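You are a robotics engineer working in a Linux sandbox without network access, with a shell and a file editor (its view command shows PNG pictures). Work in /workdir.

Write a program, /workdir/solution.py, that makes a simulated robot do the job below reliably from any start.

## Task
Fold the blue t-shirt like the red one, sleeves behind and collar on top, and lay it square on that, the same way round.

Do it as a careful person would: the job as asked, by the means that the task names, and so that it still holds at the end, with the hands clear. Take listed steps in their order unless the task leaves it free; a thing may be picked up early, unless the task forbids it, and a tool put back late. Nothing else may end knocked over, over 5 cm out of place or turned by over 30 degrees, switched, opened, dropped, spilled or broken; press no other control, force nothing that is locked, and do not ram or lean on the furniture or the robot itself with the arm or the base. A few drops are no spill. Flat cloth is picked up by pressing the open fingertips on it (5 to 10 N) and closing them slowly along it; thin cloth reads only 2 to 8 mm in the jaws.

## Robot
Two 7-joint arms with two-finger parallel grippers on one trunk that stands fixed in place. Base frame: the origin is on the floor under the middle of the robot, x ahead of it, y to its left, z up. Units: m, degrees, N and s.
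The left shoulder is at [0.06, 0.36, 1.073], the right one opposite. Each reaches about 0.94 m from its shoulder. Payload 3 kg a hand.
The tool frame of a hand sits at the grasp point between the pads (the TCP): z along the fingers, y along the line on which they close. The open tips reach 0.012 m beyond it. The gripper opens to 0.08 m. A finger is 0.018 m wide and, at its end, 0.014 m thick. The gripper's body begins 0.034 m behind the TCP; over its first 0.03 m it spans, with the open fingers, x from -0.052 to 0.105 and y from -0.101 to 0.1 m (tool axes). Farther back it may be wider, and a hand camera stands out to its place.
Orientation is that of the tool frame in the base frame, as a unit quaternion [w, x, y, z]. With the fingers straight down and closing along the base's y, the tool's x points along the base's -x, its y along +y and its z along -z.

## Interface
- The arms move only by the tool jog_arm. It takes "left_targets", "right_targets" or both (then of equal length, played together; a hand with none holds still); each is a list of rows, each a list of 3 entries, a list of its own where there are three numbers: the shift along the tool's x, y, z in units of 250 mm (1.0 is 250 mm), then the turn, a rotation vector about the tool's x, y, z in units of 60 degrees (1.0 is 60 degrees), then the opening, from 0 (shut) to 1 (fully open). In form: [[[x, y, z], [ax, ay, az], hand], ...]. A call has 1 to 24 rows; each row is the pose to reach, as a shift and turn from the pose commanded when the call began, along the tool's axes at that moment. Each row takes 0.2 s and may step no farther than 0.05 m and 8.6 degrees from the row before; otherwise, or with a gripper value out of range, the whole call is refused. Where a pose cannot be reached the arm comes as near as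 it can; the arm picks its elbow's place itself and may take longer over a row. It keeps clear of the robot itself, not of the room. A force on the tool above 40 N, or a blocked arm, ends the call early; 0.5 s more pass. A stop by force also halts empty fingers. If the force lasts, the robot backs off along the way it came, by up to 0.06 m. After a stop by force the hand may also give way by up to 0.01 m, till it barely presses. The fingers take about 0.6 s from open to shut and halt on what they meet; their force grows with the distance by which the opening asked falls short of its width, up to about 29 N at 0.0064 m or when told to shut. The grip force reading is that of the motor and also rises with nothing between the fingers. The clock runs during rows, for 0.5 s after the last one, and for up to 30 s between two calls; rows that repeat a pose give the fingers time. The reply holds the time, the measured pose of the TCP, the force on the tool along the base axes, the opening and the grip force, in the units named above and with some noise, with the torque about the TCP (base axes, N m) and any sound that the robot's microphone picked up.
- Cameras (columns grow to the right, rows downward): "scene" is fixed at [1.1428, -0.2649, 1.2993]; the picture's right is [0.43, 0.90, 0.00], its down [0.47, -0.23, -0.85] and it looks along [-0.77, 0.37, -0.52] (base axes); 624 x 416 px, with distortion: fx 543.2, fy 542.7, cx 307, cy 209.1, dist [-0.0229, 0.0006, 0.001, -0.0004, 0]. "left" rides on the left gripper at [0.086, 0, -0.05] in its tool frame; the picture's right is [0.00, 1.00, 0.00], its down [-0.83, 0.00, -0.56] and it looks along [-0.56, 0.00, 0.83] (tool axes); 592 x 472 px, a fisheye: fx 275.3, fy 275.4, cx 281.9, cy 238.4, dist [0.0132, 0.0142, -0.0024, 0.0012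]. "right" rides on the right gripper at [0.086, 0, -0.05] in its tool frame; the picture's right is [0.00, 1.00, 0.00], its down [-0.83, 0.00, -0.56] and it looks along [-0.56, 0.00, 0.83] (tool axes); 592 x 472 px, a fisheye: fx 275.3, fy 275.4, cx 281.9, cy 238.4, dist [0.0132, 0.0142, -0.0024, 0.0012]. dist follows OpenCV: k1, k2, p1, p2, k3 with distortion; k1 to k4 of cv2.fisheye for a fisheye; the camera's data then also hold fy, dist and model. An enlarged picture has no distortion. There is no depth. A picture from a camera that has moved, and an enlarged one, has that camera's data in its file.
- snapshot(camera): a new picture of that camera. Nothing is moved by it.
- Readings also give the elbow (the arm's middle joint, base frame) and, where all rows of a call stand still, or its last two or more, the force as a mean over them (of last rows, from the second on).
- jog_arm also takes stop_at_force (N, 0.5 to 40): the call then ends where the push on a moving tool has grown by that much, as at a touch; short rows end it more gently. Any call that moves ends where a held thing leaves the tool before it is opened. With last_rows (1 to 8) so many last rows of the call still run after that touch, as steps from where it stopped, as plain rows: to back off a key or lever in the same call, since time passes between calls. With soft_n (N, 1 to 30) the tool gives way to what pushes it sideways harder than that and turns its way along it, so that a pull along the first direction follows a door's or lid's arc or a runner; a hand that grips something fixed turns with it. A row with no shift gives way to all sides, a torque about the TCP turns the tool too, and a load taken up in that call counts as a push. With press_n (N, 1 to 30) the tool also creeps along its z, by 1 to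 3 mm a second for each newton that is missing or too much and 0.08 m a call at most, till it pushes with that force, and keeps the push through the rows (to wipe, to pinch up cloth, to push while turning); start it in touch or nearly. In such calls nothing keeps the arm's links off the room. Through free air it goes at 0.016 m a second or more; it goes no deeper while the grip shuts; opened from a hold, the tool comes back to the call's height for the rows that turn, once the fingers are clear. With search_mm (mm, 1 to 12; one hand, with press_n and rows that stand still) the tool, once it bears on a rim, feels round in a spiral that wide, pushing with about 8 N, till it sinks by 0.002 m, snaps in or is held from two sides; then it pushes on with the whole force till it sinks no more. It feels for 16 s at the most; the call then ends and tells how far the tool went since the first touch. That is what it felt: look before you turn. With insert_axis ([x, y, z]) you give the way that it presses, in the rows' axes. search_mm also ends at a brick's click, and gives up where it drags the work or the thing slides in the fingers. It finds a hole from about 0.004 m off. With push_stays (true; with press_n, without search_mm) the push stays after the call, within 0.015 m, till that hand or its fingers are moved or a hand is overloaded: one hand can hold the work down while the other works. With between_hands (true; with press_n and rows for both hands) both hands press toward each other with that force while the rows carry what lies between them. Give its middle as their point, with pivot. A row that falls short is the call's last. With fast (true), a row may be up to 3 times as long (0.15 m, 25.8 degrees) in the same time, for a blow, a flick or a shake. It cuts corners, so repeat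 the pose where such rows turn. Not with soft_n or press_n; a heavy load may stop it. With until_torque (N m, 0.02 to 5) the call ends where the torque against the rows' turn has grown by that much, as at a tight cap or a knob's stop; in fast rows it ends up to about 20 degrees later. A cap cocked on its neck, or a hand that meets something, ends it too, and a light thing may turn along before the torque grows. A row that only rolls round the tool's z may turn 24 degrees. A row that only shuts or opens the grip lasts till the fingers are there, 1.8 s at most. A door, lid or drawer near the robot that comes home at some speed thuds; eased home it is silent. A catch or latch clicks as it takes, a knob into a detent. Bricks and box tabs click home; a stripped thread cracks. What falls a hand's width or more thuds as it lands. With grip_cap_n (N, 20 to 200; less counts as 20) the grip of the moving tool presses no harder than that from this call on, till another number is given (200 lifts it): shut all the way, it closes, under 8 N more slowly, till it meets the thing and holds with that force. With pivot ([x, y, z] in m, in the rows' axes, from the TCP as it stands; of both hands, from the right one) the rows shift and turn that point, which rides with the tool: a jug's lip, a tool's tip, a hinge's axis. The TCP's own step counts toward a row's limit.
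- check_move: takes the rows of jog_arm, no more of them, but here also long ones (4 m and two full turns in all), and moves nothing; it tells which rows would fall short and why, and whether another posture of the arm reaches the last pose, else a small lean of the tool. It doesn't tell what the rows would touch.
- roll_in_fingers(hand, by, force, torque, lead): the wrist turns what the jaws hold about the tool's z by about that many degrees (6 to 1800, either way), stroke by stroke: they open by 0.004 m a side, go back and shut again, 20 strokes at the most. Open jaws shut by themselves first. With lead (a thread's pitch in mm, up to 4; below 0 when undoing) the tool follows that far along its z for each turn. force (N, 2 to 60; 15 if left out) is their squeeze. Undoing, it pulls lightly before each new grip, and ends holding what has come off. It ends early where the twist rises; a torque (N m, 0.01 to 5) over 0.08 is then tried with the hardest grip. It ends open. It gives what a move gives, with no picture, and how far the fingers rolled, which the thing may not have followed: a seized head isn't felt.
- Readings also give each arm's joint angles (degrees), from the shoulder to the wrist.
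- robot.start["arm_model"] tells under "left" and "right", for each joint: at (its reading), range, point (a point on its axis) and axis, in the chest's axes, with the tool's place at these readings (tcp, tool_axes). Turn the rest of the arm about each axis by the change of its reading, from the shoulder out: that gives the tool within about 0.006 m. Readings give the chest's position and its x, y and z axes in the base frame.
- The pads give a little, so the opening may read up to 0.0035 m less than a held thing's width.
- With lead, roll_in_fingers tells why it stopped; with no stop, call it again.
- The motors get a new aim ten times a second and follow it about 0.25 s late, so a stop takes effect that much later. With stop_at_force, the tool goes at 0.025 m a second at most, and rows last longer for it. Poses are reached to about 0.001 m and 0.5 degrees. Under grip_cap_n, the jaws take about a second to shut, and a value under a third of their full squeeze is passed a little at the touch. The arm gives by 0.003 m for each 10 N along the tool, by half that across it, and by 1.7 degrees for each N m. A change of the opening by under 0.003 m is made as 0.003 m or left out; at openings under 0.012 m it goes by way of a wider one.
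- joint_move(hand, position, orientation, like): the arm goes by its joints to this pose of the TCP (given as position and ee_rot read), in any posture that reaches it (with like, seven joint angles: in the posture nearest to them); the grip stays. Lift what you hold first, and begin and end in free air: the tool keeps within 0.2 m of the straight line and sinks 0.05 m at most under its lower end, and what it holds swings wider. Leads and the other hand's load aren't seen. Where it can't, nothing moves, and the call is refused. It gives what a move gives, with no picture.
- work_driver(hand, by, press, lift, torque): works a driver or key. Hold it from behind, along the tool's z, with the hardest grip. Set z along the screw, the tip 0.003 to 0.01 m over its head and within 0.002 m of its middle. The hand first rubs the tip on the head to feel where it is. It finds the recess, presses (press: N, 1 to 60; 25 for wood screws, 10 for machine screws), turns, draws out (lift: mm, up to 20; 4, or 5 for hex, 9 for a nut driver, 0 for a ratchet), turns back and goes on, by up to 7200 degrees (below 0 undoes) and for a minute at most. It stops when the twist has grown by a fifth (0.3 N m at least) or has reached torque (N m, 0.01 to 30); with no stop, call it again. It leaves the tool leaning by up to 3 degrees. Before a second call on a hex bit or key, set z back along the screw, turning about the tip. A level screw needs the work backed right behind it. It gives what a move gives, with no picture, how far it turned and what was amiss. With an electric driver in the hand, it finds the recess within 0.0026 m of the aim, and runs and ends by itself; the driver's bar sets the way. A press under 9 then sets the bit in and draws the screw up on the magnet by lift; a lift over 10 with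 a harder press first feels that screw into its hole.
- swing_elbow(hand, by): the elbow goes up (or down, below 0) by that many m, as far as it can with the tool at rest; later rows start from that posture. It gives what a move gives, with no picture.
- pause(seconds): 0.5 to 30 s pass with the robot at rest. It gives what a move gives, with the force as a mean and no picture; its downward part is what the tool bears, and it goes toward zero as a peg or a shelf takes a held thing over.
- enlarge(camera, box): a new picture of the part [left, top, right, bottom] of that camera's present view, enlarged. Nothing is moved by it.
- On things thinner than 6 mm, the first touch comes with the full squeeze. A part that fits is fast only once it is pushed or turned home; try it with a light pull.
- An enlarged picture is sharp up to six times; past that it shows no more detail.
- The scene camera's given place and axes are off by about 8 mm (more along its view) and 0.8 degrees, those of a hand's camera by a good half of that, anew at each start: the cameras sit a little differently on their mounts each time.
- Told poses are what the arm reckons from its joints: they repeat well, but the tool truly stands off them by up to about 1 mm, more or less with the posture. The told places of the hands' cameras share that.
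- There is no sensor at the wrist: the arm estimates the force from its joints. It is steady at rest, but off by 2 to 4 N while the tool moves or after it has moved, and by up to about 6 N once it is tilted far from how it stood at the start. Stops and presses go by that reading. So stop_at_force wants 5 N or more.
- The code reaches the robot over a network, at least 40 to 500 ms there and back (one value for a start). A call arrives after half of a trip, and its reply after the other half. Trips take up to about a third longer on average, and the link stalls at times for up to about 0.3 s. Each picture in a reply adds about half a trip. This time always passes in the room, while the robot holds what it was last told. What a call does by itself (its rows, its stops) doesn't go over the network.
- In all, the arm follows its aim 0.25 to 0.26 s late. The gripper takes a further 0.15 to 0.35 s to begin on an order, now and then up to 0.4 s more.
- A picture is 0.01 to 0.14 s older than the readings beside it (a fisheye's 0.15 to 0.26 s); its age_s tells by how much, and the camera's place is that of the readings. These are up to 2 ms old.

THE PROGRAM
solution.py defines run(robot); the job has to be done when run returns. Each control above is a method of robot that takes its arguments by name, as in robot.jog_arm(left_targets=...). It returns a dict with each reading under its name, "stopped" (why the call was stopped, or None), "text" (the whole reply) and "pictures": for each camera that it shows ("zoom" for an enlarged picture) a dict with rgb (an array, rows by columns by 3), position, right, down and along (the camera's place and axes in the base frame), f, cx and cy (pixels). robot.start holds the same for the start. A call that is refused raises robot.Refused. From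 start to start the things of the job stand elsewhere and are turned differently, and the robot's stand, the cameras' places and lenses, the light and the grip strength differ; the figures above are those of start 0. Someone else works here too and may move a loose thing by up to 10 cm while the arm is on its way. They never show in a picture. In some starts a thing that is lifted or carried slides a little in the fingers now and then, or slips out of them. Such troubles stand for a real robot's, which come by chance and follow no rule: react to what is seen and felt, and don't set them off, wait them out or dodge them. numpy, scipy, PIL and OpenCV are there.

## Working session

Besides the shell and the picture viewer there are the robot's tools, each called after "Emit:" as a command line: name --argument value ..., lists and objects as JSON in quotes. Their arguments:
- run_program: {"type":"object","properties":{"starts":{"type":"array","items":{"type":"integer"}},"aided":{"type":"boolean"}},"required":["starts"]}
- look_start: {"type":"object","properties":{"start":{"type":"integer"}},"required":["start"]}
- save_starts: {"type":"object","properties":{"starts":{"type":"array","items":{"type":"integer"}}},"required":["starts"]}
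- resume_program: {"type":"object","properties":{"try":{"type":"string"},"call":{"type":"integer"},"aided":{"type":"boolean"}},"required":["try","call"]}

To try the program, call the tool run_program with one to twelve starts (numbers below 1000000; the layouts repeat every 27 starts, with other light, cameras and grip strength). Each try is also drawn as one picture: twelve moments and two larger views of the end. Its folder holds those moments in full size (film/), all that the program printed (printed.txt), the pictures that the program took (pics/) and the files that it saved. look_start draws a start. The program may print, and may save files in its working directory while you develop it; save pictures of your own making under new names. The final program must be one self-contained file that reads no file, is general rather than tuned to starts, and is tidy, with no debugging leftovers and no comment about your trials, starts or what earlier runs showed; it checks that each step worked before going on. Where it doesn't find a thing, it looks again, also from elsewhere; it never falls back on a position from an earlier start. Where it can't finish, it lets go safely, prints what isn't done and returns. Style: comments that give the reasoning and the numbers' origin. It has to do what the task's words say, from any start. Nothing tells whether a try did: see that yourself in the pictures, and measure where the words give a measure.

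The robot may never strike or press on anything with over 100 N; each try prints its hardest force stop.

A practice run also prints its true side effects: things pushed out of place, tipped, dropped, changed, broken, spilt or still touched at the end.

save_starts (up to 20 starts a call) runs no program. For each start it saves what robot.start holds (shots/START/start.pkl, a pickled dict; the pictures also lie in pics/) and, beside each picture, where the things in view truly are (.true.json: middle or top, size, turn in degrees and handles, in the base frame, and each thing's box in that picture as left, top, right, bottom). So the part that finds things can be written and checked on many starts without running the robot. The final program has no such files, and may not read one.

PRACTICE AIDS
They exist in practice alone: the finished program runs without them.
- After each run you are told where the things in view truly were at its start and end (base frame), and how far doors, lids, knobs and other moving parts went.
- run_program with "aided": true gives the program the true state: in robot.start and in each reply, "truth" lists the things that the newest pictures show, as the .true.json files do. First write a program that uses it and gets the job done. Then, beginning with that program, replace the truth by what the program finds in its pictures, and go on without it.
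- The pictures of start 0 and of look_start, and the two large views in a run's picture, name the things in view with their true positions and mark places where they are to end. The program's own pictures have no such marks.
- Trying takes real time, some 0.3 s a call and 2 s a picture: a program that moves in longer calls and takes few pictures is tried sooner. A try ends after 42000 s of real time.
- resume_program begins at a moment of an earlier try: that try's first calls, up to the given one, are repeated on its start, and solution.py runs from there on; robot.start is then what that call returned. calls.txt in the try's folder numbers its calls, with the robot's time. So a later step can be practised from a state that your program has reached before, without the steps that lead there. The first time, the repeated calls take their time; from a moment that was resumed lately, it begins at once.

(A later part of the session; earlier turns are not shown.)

```bash
cd /workdir && ls && ls runs | tail -20 && wc -l src/*.py fold.py && cat sm.sh lg.sh
```

```text
__pycache__
an.py
base.py
dev.py
ex.py
exp008.py
exp010.py
fin.py
fitc.py
fold.py
good_025.py
hooks.py
kin.py
lay.py
lg.sh
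lib0.py
mont.py
pics
runs
shots
sm.sh
solution.py
src
src_018
src_019
src_020
src_023
src_025
src_026
src_026b
src_029
start0
sub.py
t1.py
t10.py
t11.py
t12.py
t13.py
t14.py
t15.py
t16.py
t17.py
t18.py
t19.py
t2.py
t20.py
t21.py
t22.py
t23.py
t24.py
t25.py
t26.py
t27.py
t28.py
t29.py
t3.py
t30.py
t31.py
t32.py
t33.py
t34.py
t4.py
t5.py
t6.py
t7.py
t8.py
t9.py
tmp
tv.py
v10.py
v10c.py
v11.py
v11b.py
wrap.py
026_start333
026_start334
026_start335
026_start339
026_start343
026_start358
026_start412
028_start343
029_start437
029_start439
029_start444
029_start447
029_start449
029_start450
029_start451
029_start453
029_start454
029_start456
029_start466
029_start493
   102 src/a_head.py
   505 src/b_vision.py
   149 src/c_arms.py
   240 src/d_plan.py
   519 src/e_steps.py
  1515 fold.py
  3030 total
#!/bin/bash
for d in runs/$1_*; do echo "== ${d#runs/} $(grep '^[0-9]* \[' $d/log.txt | tail -1 | cut -d' ' -f1-3)"; grep -v "pics/" $d/log.txt | grep -v "^[0-9]* \[" | cut -c1-250; grep '!!' $d/log.txt | sed 's/ l\[.*w[0-9.]* e\[[^]]*\]//' | cut -c1-300; done
#!/bin/bash
# lg.sh run start [from] [to]
sed -n "${3:-1},${4:-999}p" runs/$1_start$2*/log.txt | sed 's/ e\[[^]]*\]//g; s/spread>//; s/take_other_cuff/toc/; s/look_at_tips/lat/; s/>picture//; s/>move//; s/, /,/g' | cut -c1-${W:-220}
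```

```bash
cd /workdir && cat src/e_steps.py
```

```text
# ---------------------------------------------------------------- the job

HELD = 0.001           # empty jaws read 0, a single layer about 0.002
TWO_PARTS = 0.0042     # one sleeve or corner reads 0.0022 to 0.0038, two parts of the shirt 0.0044 and more
FULL_DROP = 0.465      # held by a sleeve or a corner of the hem, the shirt hangs longer than this
ATTEMPTS = 2           # after a mishap the shirt is spread anew, and not every spreading comes out flat
GENTLY = 0.008         # a row's step near things: a force stop comes 0.25 s late and adds 3 N for each mm
PRESS = 8              # N on the finger tips while they gather cloth


def shifted(station, offset=0.0, grip=None):
    return {h: q._replace(p=q.p + offset, grip=q.grip if grip is None else grip) for h, q in station.items()}


class Folder:
    def __init__(self, robot):
        self.arms = Arms(robot)
        self.level = None          # the table's height as far as it is known
        self.planner = None
        self.places = None         # where to spread and where to halve
        self.shift = None          # how far the pile has to be slid for stacking
        self.shirt = None          # where the shirt was last seen or put
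        self.lay = None            # (frame, front up?) of its last lay, to tell its sleeves apart
        self.pinched = []          # spots on the shirt where a spreading was begun
        self.alarmed = False       # whether the last look before a pinch found the shirt moved
        self.parcel = False        # whether the shirt lies neatly on the pile, and hides it
        self.home = None           # where the pile belongs, while it is slid aside

    # ------------------------------------------------------------ free moves and looks

    def rest(self, hand):
        """A place beside the work, near the hand's own shoulder."""
        return Pose(at(SHOULDER[hand][:2] + 0.37 * unit(35 * SIGN[hand]), self.level + 0.36), 0, 0, 0, 1.0)

    def reach_out(self, hand):
        """From rest, bring the elbow over the shoulder to the front, with the arm unwound."""
        arms = self.arms
        arms.raise_elbows([hand])
        arms.move([{hand: Pose(np.array([0.6, 0.42 * SIGN[hand], self.level + 0.33]), 0, 0, 0, 1.0)}],
                  step=0.08, turn=18, slack=np.inf)
        if arms.is_wound(hand):
            arms.raise_elbows([hand])
            arms.unwind(hand)

    def travel(self, goal):
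        """Empty hands go to their poses by way of a height that clears all that lies on the table."""
        arms, clear = self.arms, self.level + CHAIR
        low = [h for h, q in goal.items() if q.p[2] < clear]
        for attempt in range(2):
            rise, near = {}, {}
            for h, q in goal.items():
                now = arms.pose(h)
                rise[h] = now._replace(p=at(now.p, max(now.p[2], clear)))
                # Two hands finish turning while they are still well apart.
                apart = 0.05 * at(unit(bearing(q.p - goal[OTHER[h]].p)), 0) if len(goal) == 2 else 0
                near[h] = q._replace(p=at(q.p, clear) + apart) if h in low else q
            try:
                arms.move([rise, near], step=0.08, turn=18, resumes=1)
                if attempt == 0 and any(arms.is_wound(h) for h in low):
                    raise Failed('an arm is wound up')
                if low:
                    arms.move([goal], step=GENTLY, resumes=1)
                return
            except Failed:
                if attempt == 1:
                    raise
                self.part_arms()
                for hand in low:
                    self.reach_out(hand)

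    def part_arms(self):
        """Take both arms back to their sides, elbows up."""
        for hand in sorted(HANDS, key=lambda h: -self.arms.position(h)[2]):
            now = self.arms.pose(hand)
            self.arms.move([{hand: now._replace(p=at(now.p, max(now.p[2], self.level + CHAIR)))},
                            {hand: self.rest(hand)}], step=0.08, turn=18, slack=np.inf)
            self.arms.raise_elbows([hand])

    def viewpoint(self, hand, xy, height):
        """Cost and pose for a hand's camera to be over a spot, or as nearly as the arm allows."""
        ways = []
        now, inward = self.arms.pose(hand), SHOULDER[hand][:2] - xy
        for yaw in bearing(-inward) + np.arange(0, 360, 45):
            for back in np.arange(0, 0.3, 0.03):
                # Leaning back by 18 degrees, the camera sees as far before the fingers as behind itself.
                eye = at(xy + back * unit(bearing(inward)), self.level + height)
                lean = np.clip(-18 + np.degrees(np.arctan2((xy - eye[:2]) @ unit(yaw), height)), -35, 15)
                rot = orient(yaw, lean)
                p = eye - rot @ CAMERA
                cost = strain(hand, p, yaw, arm_shape(hand, p, rot[:, 2])[0] + 0.01) + back / 0.1
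                ways.append((cost + abs(wrap(yaw - now.yaw)) / 300 + abs(wrap(yaw - bearing(-inward))) / 300,
                             Pose(p, yaw, lean, 0, 1.0)))
        return min(ways, key=lambda way: way[0])

    def look(self, xy, height=0.42):
        """A picture from above a spot, by the hand that gets there best; the other stands aside."""
        views = {h: self.viewpoint(h, xy, height) for h in HANDS}
        hand = min(HANDS, key=lambda h: views[h][0] + np.linalg.norm(xy - SHOULDER[h][:2]))
        self.travel({hand: views[hand][1], OTHER[hand]: self.rest(OTHER[hand])})
        self.arms.pause(0.5)                  # pictures are a quarter of a second old
        return self.arms.picture(hand)

    def search(self, colour, name, near=None):
        """Find a thing by its colour: from where the hands are, then from higher up on either side."""
        arms = self.arms
        heights = np.arange(0.6, 0.92, 0.01) if self.level is None else self.level + np.arange(-0.03, 0.09, 0.01)
        for side in (None, 0.0, -0.3, 0.3):
            if side is not None:
                high = {h: Pose(np.array([0.45, side + 0.22 * SIGN[h], 1.25]), 0, -15, 0, 1.0) for h in HANDS}
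                arms.move([high], step=0.08, turn=18, slack=np.inf)
            place = locate([arms.picture(c) for c in ('scene',) + HANDS], colour, heights, near)
            if place is not None:
                return place
        raise Failed(f'the {name} shirt was not found')

    def press(self, hands, force, gap):
        """Let the finger tips creep down over a gap, about 3 mm a row, till they bear on something.

        The force reads up to 4 N wrong, so what it reads in the air is taken as zero.
        Returns the push to ask for.
        """
        arms = self.arms
        zero = {h: np.clip(arms.reply[h + '_force'][2], -3, 4) for h in hands}
        push = float(force + np.mean(list(zero.values())))
        for call in range(12):
            before = {h: arms.position(h)[2] for h in hands}
            arms.stay({h: [arms.grip[h]] * (4 if call else 2 + int(gap / 0.003)) for h in hands}, press_n=push)
            if all(arms.reply[h + '_force'][2] > (zero[h] + push) / 2 and before[h] - arms.position(h)[2] < 0.003
                   for h in hands):
                return push
        raise Failed('the fingers met nothing')

    def feel(self, spot, highest):
        """The height of what lies at a spot, by touch. Pictures can be 0.03 out, so begin well above it."""
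        hand = min(HANDS, key=lambda h: np.linalg.norm(spot - SHOULDER[h][:2]))
        over = Pose(at(spot, highest + TIP), bearing(spot - SHOULDER[hand][:2]), 0, 0, 0.5)
        self.travel({hand: over, OTHER[hand]: self.rest(OTHER[hand])})
        self.press([hand], 6, 0.06)
        return self.arms.position(hand)[2] - TIP

    def calibrate(self, spot):
        """Pinching a cuff wants 3 mm: find the cameras' mounting errors, turning both hands every way."""
        arms, pics = self.arms, {h: [] for h in HANDS}
        middle = np.array([0.5, np.clip(spot[1], -0.15, 0.15), self.level + 0.22])
        for yaw, lean, ahead in ((-60, -5, 0), (-60, -50, -0.06), (0, -20, 0.1), (60, -50, -0.06), (60, -5, 0)):
            arms.move([{h: Pose(middle + (ahead, 0.22 * SIGN[h], 0), yaw - 20 * SIGN[h], lean, 0, 1.0)
                        for h in HANDS}], step=0.08, turn=18, slack=np.inf)
            arms.pause(0.5)
            for hand in HANDS:
                pics[hand].append(arms.picture(hand))
        arms.mounts = {h: mount_error(pics[h]) for h in HANDS}
        print('mounts', [(m[:3] * 1000).round(1).tolist() + np.degrees(m[3:]).round(2).tolist() for m in arms.mounts.values()])

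    def survey(self):
        """Find shirt, table and pile, feel their heights and share out the table."""
        arms = self.arms
        heap = self.search(is_blue, 'blue')
        self.level, self.shirt = heap[2] - 0.012, heap[:2]     # a heap's outline is about so high
        red = self.search(is_red, 'red', heap)
        things = np.array([heap[:2], red[:2]])
        self.calibrate(things.mean(0))
        apart = 0.2 * unit(wrap(2 * bearing(red - heap), 180) / 2)
        self.travel({h: self.viewpoint(h, things.mean(0) + SIGN[h] * apart, 0.52)[1] for h in HANDS})
        pics = [arms.picture(h) for h in HANDS]
        self.level = self.feel(bare_spot(find_table(pics, self.level, things), things), self.level + 0.07)
        table = find_table(pics, self.level, things)

        pic = self.look(red[:2], 0.36)
        top = self.feel(find_pile(pic, red, self.level + 2 * PARCEL).frame.origin, self.level + 0.11)
        if top < self.level + PARCEL / 2:
            raise Failed('the pile is not where it was seen')
        self.planner = Planner(table, find_pile(pic, red, top))
        self.share_table()

    def share_table(self):
        self.shift = self.planner.pile_shift()
        self.places = self.planner.place_to_spread()[1], self.planner.place_to_halve(self.shift)[1]

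    def look_at_pile(self):
        """Someone may have moved the pile: measure it again, and if so share out the table anew."""
        before = self.planner.pile
        pic = self.look(before.frame.origin, 0.36)
        pile = track_pile([pic], before)
        if pile is not before:
            pic = self.look(pile.frame.origin, 0.36)
        with suppress(Failed):                # the blue shirt may spoil its outline
            if self.parcel:
                pile = pile._replace(frame=find_pile(pic, pile.frame.origin, pile.top + PARCEL, is_blue).frame)
            else:
                pile = find_pile(pic, pile.frame.origin, pile.top)
        self.planner.pile = pile
        if np.linalg.norm(pile.frame.origin - before.frame.origin) > 0.025:
            self.share_table()

    def slide_pile(self, shift, slant):
        """Push the pile to its left (below zero: right); it slides as a whole, with about 1 N."""
        arms, planner = self.arms, self.planner
        hand, (start, end) = planner.pushing(shift, slant)
        self.travel({hand: start, OTHER[hand]: self.rest(OTHER[hand])})
        arms.move([{hand: end}], step=0.015, slack=np.inf)
        now, way = arms.pose(hand), at(unit(bearing(end.p - start.p)), 0)
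        planner.pile = planner.slid(shift * max(1 - (end.p - now.p) @ way / abs(shift), 0))
        arms.move([{hand: now._replace(p=now.p - 0.025 * way)}], slack=np.inf)

    def return_pile(self):
        """Put the pile back where it stood, if it was slid aside."""
        if self.home is None:
            return
        for _ in range(3):
            self.look_at_pile()
            shift = self.planner.pile.frame.local(self.home)[1]
            if abs(shift) < 0.015:
                self.home = None
                return self.share_table()
            self.slide_pile(shift, 38)
        raise Failed('the pile did not go back to its place')

    # ------------------------------------------------------------ taking and leaving cloth

    def take(self, station, opening, outline=None, radius=0.2, least=HELD):
        """Pinch up lying cloth with one hand or both; 'least' is the width of a good hold.

        From just above, the cameras make sure that the shirt still has its outline.
        """
        arms, hands = self.arms, list(station)
        hover = shifted(station, 0.08 * UP, opening)
        self.travel(hover if len(hands) == 2 else {**hover, OTHER[hands[0]]: self.rest(OTHER[hands[0]])})
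        arms.raise_elbows(hands)
        # Folds that stand tall seem to move with the viewpoint, so a second alarm in a row isn't believed.
        self.alarmed = outline is not None and not self.alarmed and not all(
            lies_as_before(arms.picture(h), outline, self.level + LAYER, station[h].p[:2], radius) for h in hands)
        if self.alarmed:
            raise Moved('the shirt has been moved')
        for attempt in range(3):
            arms.move([shifted({h: station[h] for h in hands}, 0.007 * UP, opening)], step=GENTLY, slack=0.008)
            push = self.press(hands, PRESS + attempt, 0.007)
            arms.stay({h: [opening / 2, 0] for h in hands}, press_n=push)
            hands = [h for h in hands if arms.width(h) < (least if attempt < 2 else HELD)]
            if not hands:
                return
            arms.stay({h: [opening] for h in hands})
            arms.move([shifted({h: station[h] for h in hands}, 0.025 * UP, opening)])
        raise Failed('the fingers got no cloth')

    def check_hold(self, hands=HANDS):
        for hand in hands:
            if self.arms.width(hand) < HELD:
                raise Failed(f'the {hand} hand has lost the shirt')

    def release(self, opening):
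        """Open, draw the fingers straight back out of the cloth, and rise."""
        arms = self.arms
        arms.stay({h: [opening] for h in HANDS})
        out = {h: arms.pose(h)._replace(p=arms.position(h) - 0.05 * arms.rotation(h)[:, 2]) for h in HANDS}
        up = {h: q._replace(p=q.p + at(0.02 * unit(bearing(q.p - out[OTHER[h]].p)), 0.07)) for h, q in out.items()}
        arms.move([out, up], slack=np.inf)

    def carry_and_lay(self, stations):
        """Take the line that the hands hold up and over to a stroke's first station."""
        arms = self.arms
        ends, goal = (np.array([s[h].p[:2] for h in HANDS]) for s in ({h: arms.pose(h) for h in HANDS}, stations[0]))
        height = stations[0]['left'].p[2]
        lift = self.planner.pair(ends, self.level + 0.12)[1]
        arms.move([lift, *self.planner.carry(ends, goal, height + 0.01), stations[0]], ease=True)
        self.check_hold()

    def put_down(self):
        """After a mishap: set down whatever is held on a free part of the table, and clear the hands."""
        arms, planner = self.arms, self.planner
        if self.level is None:                # nothing has been approached yet
            return
        now = {h: arms.pose(h) for h in HANDS if arms.grip[h] == 0 and arms.width(h) >= HELD}
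        if now and max(q.p[2] for q in now.values()) > self.level + 0.14:
            # One hand is enough for that; the shirt is left trailing from the corner that it holds.
            middle = self.places[1].world((0.11, 0))
            hand = min(now, key=lambda h: np.linalg.norm(middle - SHOULDER[h][:2]))
            arms.stay({OTHER[hand]: [1]})
            self.travel({OTHER[hand]: self.rest(OTHER[hand])})
            arms.raise_elbows()
            taken = [planner.pile.frame.origin] + [self.home] * (self.home is not None)
            self.shirt, self.lay = bare_spot(planner.table, taken, [hand]), None
            inward = unit(bearing(SHOULDER[hand][:2] - self.shirt))
            for p in (at(self.shirt - 0.07 * inward, self.level + 0.52), at(self.shirt + 0.12 * inward, self.level + 0.06)):
                pose = planner.postures(hand, p, easy_yaw(hand, p), 0, 0, False)[1][0]
                arms.move([{hand: pose}], ease=True, slack=np.inf)
        arms.stay({h: [max(arms.grip[h], 0.5)] for h in HANDS})
        self.part_arms()

    # ------------------------------------------------------------ 1. spreading

    def find_shirt(self):
        """The outline of the shirt, however it lies."""
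        for attempt in range(3):
            view = TopView(self.look(self.shirt, 0.48 if self.pinched else 0.36),
                           Frame(self.shirt, 0), self.level + LAYER, 0.4)
            if view.area(is_blue(view.rgb)) < 0.01:
                self.shirt = self.search(is_blue, 'blue')[:2]
                continue
            outline = shirt_shape(view)[1]
            seen_from, self.shirt = self.shirt, outline.mean(0)
            if np.linalg.norm(self.shirt - seen_from) < 0.05 or attempt == 2:
                return outline
        raise Failed('the blue shirt was not found')

    def take_cuff(self):
        """Pinch the corner that is most like a sleeve's tip; returns the hand that has it."""
        planner, pile = self.planner, self.planner.pile
        outline = self.find_shirt()
        # No deeper into a corner than 0.011: other folds may lie over the sleeve.
        spots = [(misfit, at(spot, self.level + LAYER), inward) for misfit, tip, inward in find_corners(outline)
                 if planner.table.outside(spot := tip + 0.011 * unit(inward), corner=0.08) < -0.01]
        # On the pile the fingers must keep away from the edges, or they take the red shirt along.
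        on_pile = pile.outside(self.shirt) < -0.03
        spots += [(10 - 20 * on_pile, at(self.shirt, pile.top + 0.05), pile.frame.angle)]
        ways = []
        for misfit, spot, inward in spots:
            again = sum(np.linalg.norm(spot - before) < 0.015 for before in self.pinched)
            for hand in HANDS:
                # The shirt comes to lie front up if each hand has the sleeve of its own side.
                if self.lay:
                    wrong = (SIGN[hand] * self.lay[0].local(spot)[1] > 0) != self.lay[1]
                else:
                    wrong = hand == 'right'
                for turn in (0, 20, -20, 40, -40, 180):
                    cost, poses, _ = planner.postures(hand, spot + TIP * UP, inward + turn, 0, 0, True)
                    if cost[0] < 1.5:
                        ways.append((misfit + cost[0] + 2 * wrong + abs(turn) / 90 + 1.5 * again, hand, poses[0], spot))
        if not ways:
            raise Failed('no corner of the shirt is in reach')
        _, hand, pose, spot = min(ways, key=lambda way: way[0])
        self.pinched.append(spot)
        self.take({hand: pose}, 0.6, outline if spot[2] < pile.top else None, 0.05)
        return hand

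    def hang(self, holder):
        """Hold the shirt up, its lowest corner 0.18 over the table; returns the point that it hangs from."""
        arms = self.arms
        now = arms.pose(holder)
        hook = Pose(np.array([0.49, 0.1 * SIGN[holder], self.level + 0.69]), -57 * SIGN[holder], 0, 0, 0.0)
        straight_up = now._replace(p=at(now.p, max(now.p[2], self.level + 0.3)),
                                   yaw=now.yaw + wrap(hook.yaw - now.yaw) / 3)
        arms.move([{holder: straight_up}, {holder: hook}], ease=True)
        self.check_hold([holder])
        return arms.position(holder)

    def side_pose(self, tip, heading, distance):
        """A level hand, its camera below, that points at a tip from some distance."""
        return Pose(tip - at(distance * unit(heading), 0), heading, 88, 0, 1.0)

    def look_at_tips(self, taker, hook):
        """The lowest tip of the hanging shirt and, if it hangs by a sleeve, the other sleeve's tip (or None)."""
        pics = []
        for heading in (92, 80, 104, 116):    # from rest, 80 first would bring the wrist too near the shoulder
            pose = self.side_pose(hook - 0.48 * UP, -SIGN[taker] * heading, 0.31)
            self.arms.move([{taker: pose}], step=0.07, turn=16, slack=0.06)
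            pics.append(self.arms.picture(taker))
        tips = hanging_tips(pics, hook)
        print('tips', [((t - hook).round(3).tolist(), np.linalg.norm(t - hook).round(3).item()) for t in tips])
        # From a sleeve's tip the hem's far corner hangs lowest, and the other sleeve ends about 0.02 short
        # of it. From a corner of the hem, the second tip is the collar's, and ends 0.04 short.
        reach = [np.linalg.norm(tip - hook) for tip in tips]
        if len(tips) > 1 and reach[1] > SPAN - 0.02 and reach[0] - reach[1] < 0.034:
            return tips[0], tips[1]
        return tips[0] if tips else None, None

    def turn_holder(self, holder, by):
        """Turn the hanging shirt, which follows to within 5 degrees; returns how far the wrist allowed."""
        now = self.arms.pose(holder)
        twist = wrap(now.yaw - easy_yaw(holder, now.p))
        by = np.clip(wrap(twist + by), 10 - WRIST_RANGE, WRIST_RANGE - 10) - twist
        self.arms.move([{holder: now._replace(yaw=now.yaw + by)}], ease=True)
        return by

    def take_hanging_tip(self, holder, hook):
        """The free hand takes the other sleeve's tip, or else the lowest; returns whether it has the sleeve."""
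        arms, taker, s = self.arms, OTHER[holder], SIGN[holder]
        turns = [40, -85, -45]                # the gap between sleeve and hem shows from few sides only
        misses = 0
        self.reach_out(taker)
        while misses < 3:
            lowest, sleeve = self.look_at_tips(taker, hook)
            if sleeve is None and turns and (lowest is None or np.linalg.norm(lowest - hook) > FULL_DROP):
                self.turn_holder(holder, s * turns.pop(0))
                continue
            if lowest is None:
                break
            tip = lowest
            if sleeve is not None:
                # Turn the sleeve towards the taker, so that the hem hangs behind it; after a miss more exactly so.
                by, leeway = wrap(-50 * s - bearing(sleeve - hook)), 50 - 25 * misses
                behind = wrap(-80 * s - bearing(sleeve - lowest), by)
                by = self.turn_holder(holder, np.clip(by, behind - leeway, behind + leeway))
                tip = hook + Rotation.from_euler('z', by, degrees=True).apply(sleeve - hook)
            before, on = (self.side_pose(tip + 0.02 * UP, 100 * s, d) for d in (0.12, -0.011))
            arms.move([{taker: before}])
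            arms.move([{taker: on}], step=0.03, slack=0.01)
            arms.stay({taker: [0]})
            alone = arms.width(taker) < TWO_PARTS
            if arms.width(taker) >= HELD and (alone or misses == 2):
                return sleeve is not None and alone
            misses += 1
            arms.stay({taker: [1]})
            arms.move([{taker: before}])
        raise Failed('no tip of the hanging shirt was caught')

    def swing_level(self, goal, span):
        """The taut, upright line between the hands swings level about its middle."""
        start = {h: self.arms.pose(h) for h in HANDS}
        swing = []
        for f in (0.25, 0.5, 0.75):
            places = {h: (1 - f) * start[h].p + f * goal[h].p for h in HANDS}
            half = places['left'] - places['right']
            half *= (span - 0.015) / 2 / np.linalg.norm(half)
            swing.append({h: Pose(sum(places.values()) / 2 + SIGN[h] * half, a.yaw + f * wrap(b.yaw - a.yaw),
                                  a.lean + f * (b.lean - a.lean), a.roll + f * (b.roll - a.roll), 0.0)
                          for h, a, b in ((h, start[h], goal[h]) for h in HANDS)})
        self.arms.move(swing + [goal], ease=True)
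        self.check_hold()

    def spread(self):
        """From a heap to the shirt lying front up."""
        arms = self.arms
        holder = self.take_cuff()
        for hand_overs in range(4):
            by_sleeves = self.take_hanging_tip(holder, self.hang(holder))
            # The shirt's weight keeps it taut between the hands, so their distance is the span to keep.
            span = np.linalg.norm(arms.position('left') - arms.position('right')) - 0.012
            if by_sleeves or hand_overs == 3:
                break
            # Hung by its lowest tip in turn, the shirt soon hangs by a sleeve.
            ends = np.array([[0.48, span / 2 - 0.02], [0.48, 0.02 - span / 2]])
            self.swing_level(self.planner.pair(ends, self.level + 0.6)[1], span)
            arms.stay({holder: [1]})
            arms.move([{holder: self.rest(holder)}], step=0.07, turn=16)
            arms.pause(1.5)                   # it swings
            holder = OTHER[holder]
        frame = self.places[0]
        stations = self.planner.spreading(frame, span)[1]
        self.swing_level(stations[0], span)
        arms.move(stations[1:], slack=0.03)
        self.check_hold()
        self.release(0.5)
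        self.shirt, self.lay = frame.world((-0.1, 0)), (frame.moved(-0.1), True)

    # ------------------------------------------------------------ 2. halving

    def halve(self):
        """From the spread shirt to the doubled one."""
        planner, guess = self.planner, self.lay[0]
        self.look_at_pile()
        frame, outline = measure_spread(self.look(guess.origin), guess, planner.table)
        cost, station = planner.pinching(frame.world([(0, HALF_HOLD), (0, -HALF_HOLD)]))
        if cost > FEASIBLE:
            raise Failed('the middle of the spread shirt is out of reach')
        self.take(station, 0.42, outline)
        frame = self.places[1]
        stations = planner.halving(frame)[1]
        self.carry_and_lay(stations)
        self.arms.pause(1)
        self.arms.move(stations[1:], step=0.03)
        self.release(0.3)
        self.shirt, self.lay = frame.world((0.11, 0)), (frame.moved(0.11), True)

    # ------------------------------------------------------------ 3. stacking

    def stack(self):
        """From the doubled shirt to the parcel on the pile."""
        arms, planner, guess = self.arms, self.planner, self.lay[0]
        self.look_at_pile()
        frame, length, outline = measure_halved(self.look(guess.origin), guess, planner.table)
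        if self.shift and self.home is None:
            self.home = planner.pile.frame.origin
            self.slide_pile(self.shift, 0)
            self.look_at_pile()
        _, side, order, ends = planner.side_hold(frame, planner.stacking_costs(), length)
        cost, station = planner.pinching(ends, 2)
        if cost > FEASIBLE:
            raise Failed('the side of the doubled shirt is out of reach')
        self.take(station, 0.65, outline, least=TWO_PARTS)     # both halves have to be in the jaws
        self.carry_and_lay(planner.stacking(side, order, length)[1])
        planner.pile = track_pile([arms.picture(h) for h in HANDS], planner.pile)
        stations = planner.stacking(side, order, length)[1]
        arms.move(stations[:4], step=0.03)
        arms.move(stations[4:], step=0.03)
        self.release(0.35)
        self.shirt, self.lay = planner.pile.frame.origin, None

    def check(self):
        self.shirt = self.planner.pile.frame.origin
        if measure_parcel(self.look(self.shirt), self.planner.pile) > 1:
            raise Failed('the parcel is not neat')
        self.parcel = True


def run(robot):
    folder = Folder(robot)
    steps = [folder.survey, folder.spread, folder.halve, folder.stack, folder.check, folder.return_pile]
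    stage = 0
    for _ in range(ATTEMPTS):
        try:
            while stage < len(steps):
                steps[stage]()
                stage += 1
            print('The blue shirt lies folded on the red one.')
            return
        except (Failed, ValueError, IndexError) as trouble:    # the last two: a picture that makes no sense
            print(f'Mishap in the step "{steps[stage].__name__}": {trouble}.')
            if isinstance(trouble, FaceDown):
                folder.lay = folder.lay[0], False
            # However the shirt lies now, spreading it again makes a clean beginning.
            if not folder.parcel and not isinstance(trouble, Moved):
                stage = min(stage, 1)
            with suppress(Failed, robot.Refused):
                folder.put_down()
                if stage == 1:
                    folder.return_pile()
    print('Not done:', 'the pile is not back in its place.' if folder.parcel
          else 'the blue shirt does not lie neatly folded on the red one.')
```

```bash
cd /workdir && cat src/a_head.py src/c_arms.py
```

```text
"""Fold the blue t-shirt like the red one and lay it on the pile.

Cloth slides on the table, so every fold is made in the air, by gravity:
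  1. spread: take a cuff, find the other cuff on the hanging shirt, pull the
     two apart and lay the shirt down with its front up;
  2. halve: lift it by the line half way between collar and hem and lay it down
     doubled, collar half on top;
  3. stack: lift it by the line that becomes one side of the parcel, so that this
     side's sleeve falls behind, and lay it on the pile with a stroke out and back
     that leaves the other side and sleeve underneath.
Every stage is measured from above before the next one is begun. A pile that stands
too far off for both hands is slid nearer for the last stage and then back to its place.
Lengths are in m, angles in degrees, in the base frame unless said otherwise.
"""
from collections import namedtuple
from contextlib import suppress
from itertools import combinations, product

import cv2
import numpy as np
from scipy.ndimage import gaussian_filter, maximum_filter
from scipy.optimize import least_squares
from scipy.signal import find_peaks
from scipy.spatial.transform import Rotation

HANDS = ('left', 'right')
OTHER = {'left': 'right', 'right': 'left'}
SIGN = {'left': 1, 'right': -1}
SHOULDER = {h: np.array([0.06, 0.36 * SIGN[h], 1.073]) for h in HANDS}
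TIP = 0.012            # the finger tips reach this far beyond the TCP
UP = np.array([0.0, 0.0, 1.0])

# The shirt, measured lying flat.
BODY = 0.315           # width
LENGTH = 0.229         # from the collar to a fold half way down
CUFF = 0.092           # length of a sleeve's open end
SPAN = 0.48            # between the sleeves' tips
DISC = 0.077           # diameter of the orange print on the centre line of the front
CREASE = 0.05          # half way from collar to hem lies this far below the print's middle
NECK = 0.104           # the collar's seam dips to this far above the print's middle
LAYER = 0.005          # one layer holds the pressing tips this far off the table


class Failed(Exception):
    """A step did not do what it should; the message says what."""


class FaceDown(Failed):
    """The shirt lies flat, but shows its back."""


class Moved(Failed):
    """The shirt is no longer where it was seen; a new look is enough."""


# ---------------------------------------------------------------- plane geometry

def unit(angle):
    return np.array([np.cos(np.radians(angle)), np.sin(np.radians(angle))])


def bearing(v):
    return float(np.degrees(np.arctan2(v[1], v[0])))


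def wrap(angle, about=0.0):
    return (angle - about + 180) % 360 - 180 + about


def at(xy, z):
    return np.array([xy[0], xy[1], z])


class Frame(namedtuple('Frame', 'origin angle')):
    """Axes on the table. On a shirt, 'ahead' is towards the collar."""

    def axes(self):
        return np.array([unit(self.angle), unit(self.angle + 90)])

    def world(self, ahead_left):
        return self.origin + np.asarray(ahead_left, float) @ self.axes()

    def local(self, xy):
        return (np.asarray(xy)[..., :2] - self.origin) @ self.axes().T

    def moved(self, ahead, left=0.0, turn=0.0):
        return Frame(self.world((ahead, left)), self.angle + turn)


class Slab(namedtuple('Slab', 'frame half top')):
    """A level rectangle: the table top or the top of the pile."""

    def outside(self, xy, corner=0.0):
        """Distance from the outline (its corners rounded by a radius), below zero within it."""
        d = np.abs(self.frame.local(xy)) - self.half + corner
        return np.linalg.norm(np.maximum(d, 0), axis=-1) + np.minimum(d.max(-1), 0) - corner

    def past_far_side(self, xy):
        """Distance beyond the long side across from the robot, where a chair may stand against it."""
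        k = self.half.argmin()
        return -np.sign(self.frame.local(np.zeros(2))[k]) * self.frame.local(xy)[..., k] - self.half[k]


# ---------------------------------------------------------------- the arms

# A hand points down, its camera looking towards 'yaw'. 'lean' swings the finger tips towards
# that heading, about the line on which the jaws close; 'roll' swings them to its left.
Pose = namedtuple('Pose', 'p yaw lean roll grip')
DOWN = np.diag([-1.0, 1.0, -1.0])
CAMERA = np.array([0.086, 0.0, -0.05])
# Finger tips and the lower corners of the gripper's body and camera, in the tool's axes.
HULL = np.array([[x, s * y, z] for s in (1, -1) for x, y, z in
                 ((0, 0.03, TIP), (-0.035, 0.1, -0.036), (0.035, 0.1, -0.036), (0.105, 0.03, -0.034))])
LONGEST, SHORTEST = 0.695, 0.30        # shoulder to wrist: the elbow's range, with a little to spare
WRIST_RANGE = 150                      # the last joint turns 166 degrees either way


def orient(yaw, lean=0.0, roll=0.0):
    angles = np.stack(np.broadcast_arrays(yaw, roll, -np.asarray(lean)), -1)
    return Rotation.from_euler('ZXY', angles, degrees=True).as_matrix() @ DOWN


def easy_yaw(hand, p):
    """The heading at which the last joint stands in the middle of its range."""
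    return bearing(p[:2] - SHOULDER[hand][:2]) - 45 * SIGN[hand]


def arm_shape(hand, p, fingers):
    """The arm's stretch, and centres of balls that cover it, for directions of the fingers."""
    last = p - 0.207 * fingers                # lengths from robot.start['arm_model']
    out = last - SHOULDER[hand]
    out = out - (out * fingers).sum(-1, keepdims=True) * fingers
    wrist = last - 0.088 * out / np.linalg.norm(out, axis=-1, keepdims=True)
    back = SHOULDER[hand] + 0.25 * UP - wrist          # the elbow is carried high
    back /= np.linalg.norm(back, axis=-1, keepdims=True)
    balls = [p - 0.08 * fingers, last, wrist, wrist + 0.12 * back, wrist + 0.26 * back,
             np.broadcast_to(SHOULDER[hand], wrist.shape)]
    return np.linalg.norm(wrist - SHOULDER[hand], axis=-1), np.stack(balls, -2)


BALL_RADII = np.array([0.057, 0.058, 0.06, 0.08, 0.07, 0.11])


def strain(hand, p, yaw, stretch):
    """Cost of a posture: nothing in comfort, 2 and more for a pose that won't be reached."""
    twist = np.abs(wrap(yaw - easy_yaw(hand, p)))
    return (200 * np.maximum(stretch - LONGEST, 0) + 50 * np.maximum(SHORTEST - stretch, 0)
            + np.maximum(twist - WRIST_RANGE + 10, 0) / 6)


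class Arms:
    """Moves in the base frame, each made as one call so that cloth is carried smoothly."""

    def __init__(self, robot):
        self.robot, self.reply = robot, robot.start
        self.grip = {h: min(1.0, self.width(h) / 0.08) for h in HANDS}
        self.mounts = {h: np.zeros(6) for h in HANDS}

    def position(self, hand):
        return np.array(self.reply[hand + '_position'])

    def rotation(self, hand):
        w, x, y, z = self.reply[hand + '_ee_rot']
        return Rotation.from_quat([x, y, z, w]).as_matrix()

    def width(self, hand):
        return self.reply[hand + '_width']

    def pose(self, hand):
        yaw, roll, pitch = Rotation.from_matrix(self.rotation(hand) @ DOWN).as_euler('ZXY', degrees=True)
        return Pose(self.position(hand), yaw, -pitch, roll, self.grip[hand])

    def picture(self, camera):
        pic = dict(self.robot.snapshot(camera=camera)['pictures'][camera])
        if camera in HANDS:
            pic['tool'] = self.position(camera), self.rotation(camera), self.width(camera)
            return remounted(pic, self.mounts[camera])
        return pic

    def pause(self, seconds):
        self.reply = self.robot.pause(seconds=seconds)

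    def raise_elbows(self, hands=HANDS):
        """Left to themselves the elbows sink inwards, into each other's way."""
        for hand in hands:
            self.reply = self.robot.swing_elbow(hand=hand, by=0.15)

    def is_wound(self, hand):
        """An elbow that has swung round behind the shoulder leaves the first joint near its stop."""
        return abs(self.reply[hand + '_joint angles'][0]) > 110

    def unwind(self, hand):
        """With the upper arm upright the first joint can be turned back while the hand stays put."""
        with suppress(self.robot.Refused):
            self.reply = self.robot.joint_move(
                hand=hand, position=self.position(hand).tolist(), orientation=list(self.reply[hand + '_ee_rot']),
                like=[0, 10, 0, *self.reply[hand + '_joint angles'][3:]])

    def play(self, rows, **options):
        """One jog_arm call; rows holds for each hand a list of (position, rotation, grip)."""
        for hand, path in rows.items():
            p0, rot0 = self.position(hand), self.rotation(hand)
            options[hand + '_targets'] = [
                [((p - p0) @ rot0 / 0.25).tolist(),
                 (Rotation.from_matrix(rot0.T @ rot).as_rotvec(degrees=True) / 60).tolist(), float(grip)]
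                for p, rot, grip in path]
            self.grip[hand] = path[-1][2]
        try:
            self.reply = self.robot.jog_arm(**options)
        except self.robot.Refused as refusal:
            raise Failed(f'a move was refused: {refusal}')

    def stay(self, grips, **options):
        """Rows that keep the pose and work the jaws: a list of openings for each hand."""
        self.play({h: [(self.position(h), self.rotation(h), g) for g in gs] for h, gs in grips.items()},
                  **options)

    def move(self, stations, step=0.045, turn=7.0, ease=False, slack=0.02, resumes=2):
        """Go through stations ({hand: Pose}; the same hands in each) at about a step a row."""
        hands = list(stations[0])
        tracks = {}
        for h in hands:
            poses = [self.pose(h)] + [s[h] for s in stations]
            # Headings are taken within the wrist's range, so that it never turns the wrong way round.
            tracks[h] = np.array([[*q.p, wrap(q.yaw, easy_yaw(h, q.p)), q.lean, q.roll, q.grip] for q in poses])
        legs = np.max([np.linalg.norm(np.diff(t[:, k:k + 3], axis=0), axis=1) / size
                       for t in tracks.values() for k, size in ((0, step), (3, turn))], 0)
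        marks = np.r_[0, np.cumsum(legs + 1e-3)]
        ramp = 6 if ease else 1
        pace = np.convolve(np.ones(min(int(np.ceil(marks[-1])), 25 - ramp)), np.ones(ramp))
        times = np.cumsum(pace) / pace.sum() * marks[-1]
        rows, fast = {}, False
        for h, track in tracks.items():
            t = np.array([np.interp(np.r_[0, times], marks, column) for column in track.T]).T
            rots = orient(t[:, 3], t[:, 4], t[:, 5])
            turns = Rotation.from_matrix(rots[:-1].transpose(0, 2, 1) @ rots[1:]).magnitude()
            fast |= np.linalg.norm(np.diff(t[:, :3], axis=0), axis=1).max() > 0.049 or turns.max() > 0.148
            grips = track[np.clip(np.searchsorted(marks, times - 1e-9), 1, len(marks) - 1), 6]
            rows[h] = list(zip(t[1:, :3], rots[1:], grips))
        self.play(rows, **({'fast': True} if fast else {}))
        misses = np.array([[np.linalg.norm(self.position(h) - p)
                            + 0.1 * Rotation.from_matrix(rot.T @ self.rotation(h)).magnitude()
                            for p, rot, _ in rows[h]] for h in hands]).max(0)
        if misses[-1] <= slack:
            return
        if self.reply['stopped'] and 'force' in self.reply['stopped'] or not resumes:
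            raise Failed(f'a move fell short by {misses[-1]:.3f} ({self.reply["stopped"] or "out of reach"})')
        # A row that falls short ends the call, even if only an elbow was in the way.
        self.raise_elbows(hands)
        done = min(np.searchsorted(marks, times[misses.argmin()] + 0.5), len(stations)) - 1
        self.move(stations[done:], step, turn, ease, slack, resumes - 1)
```

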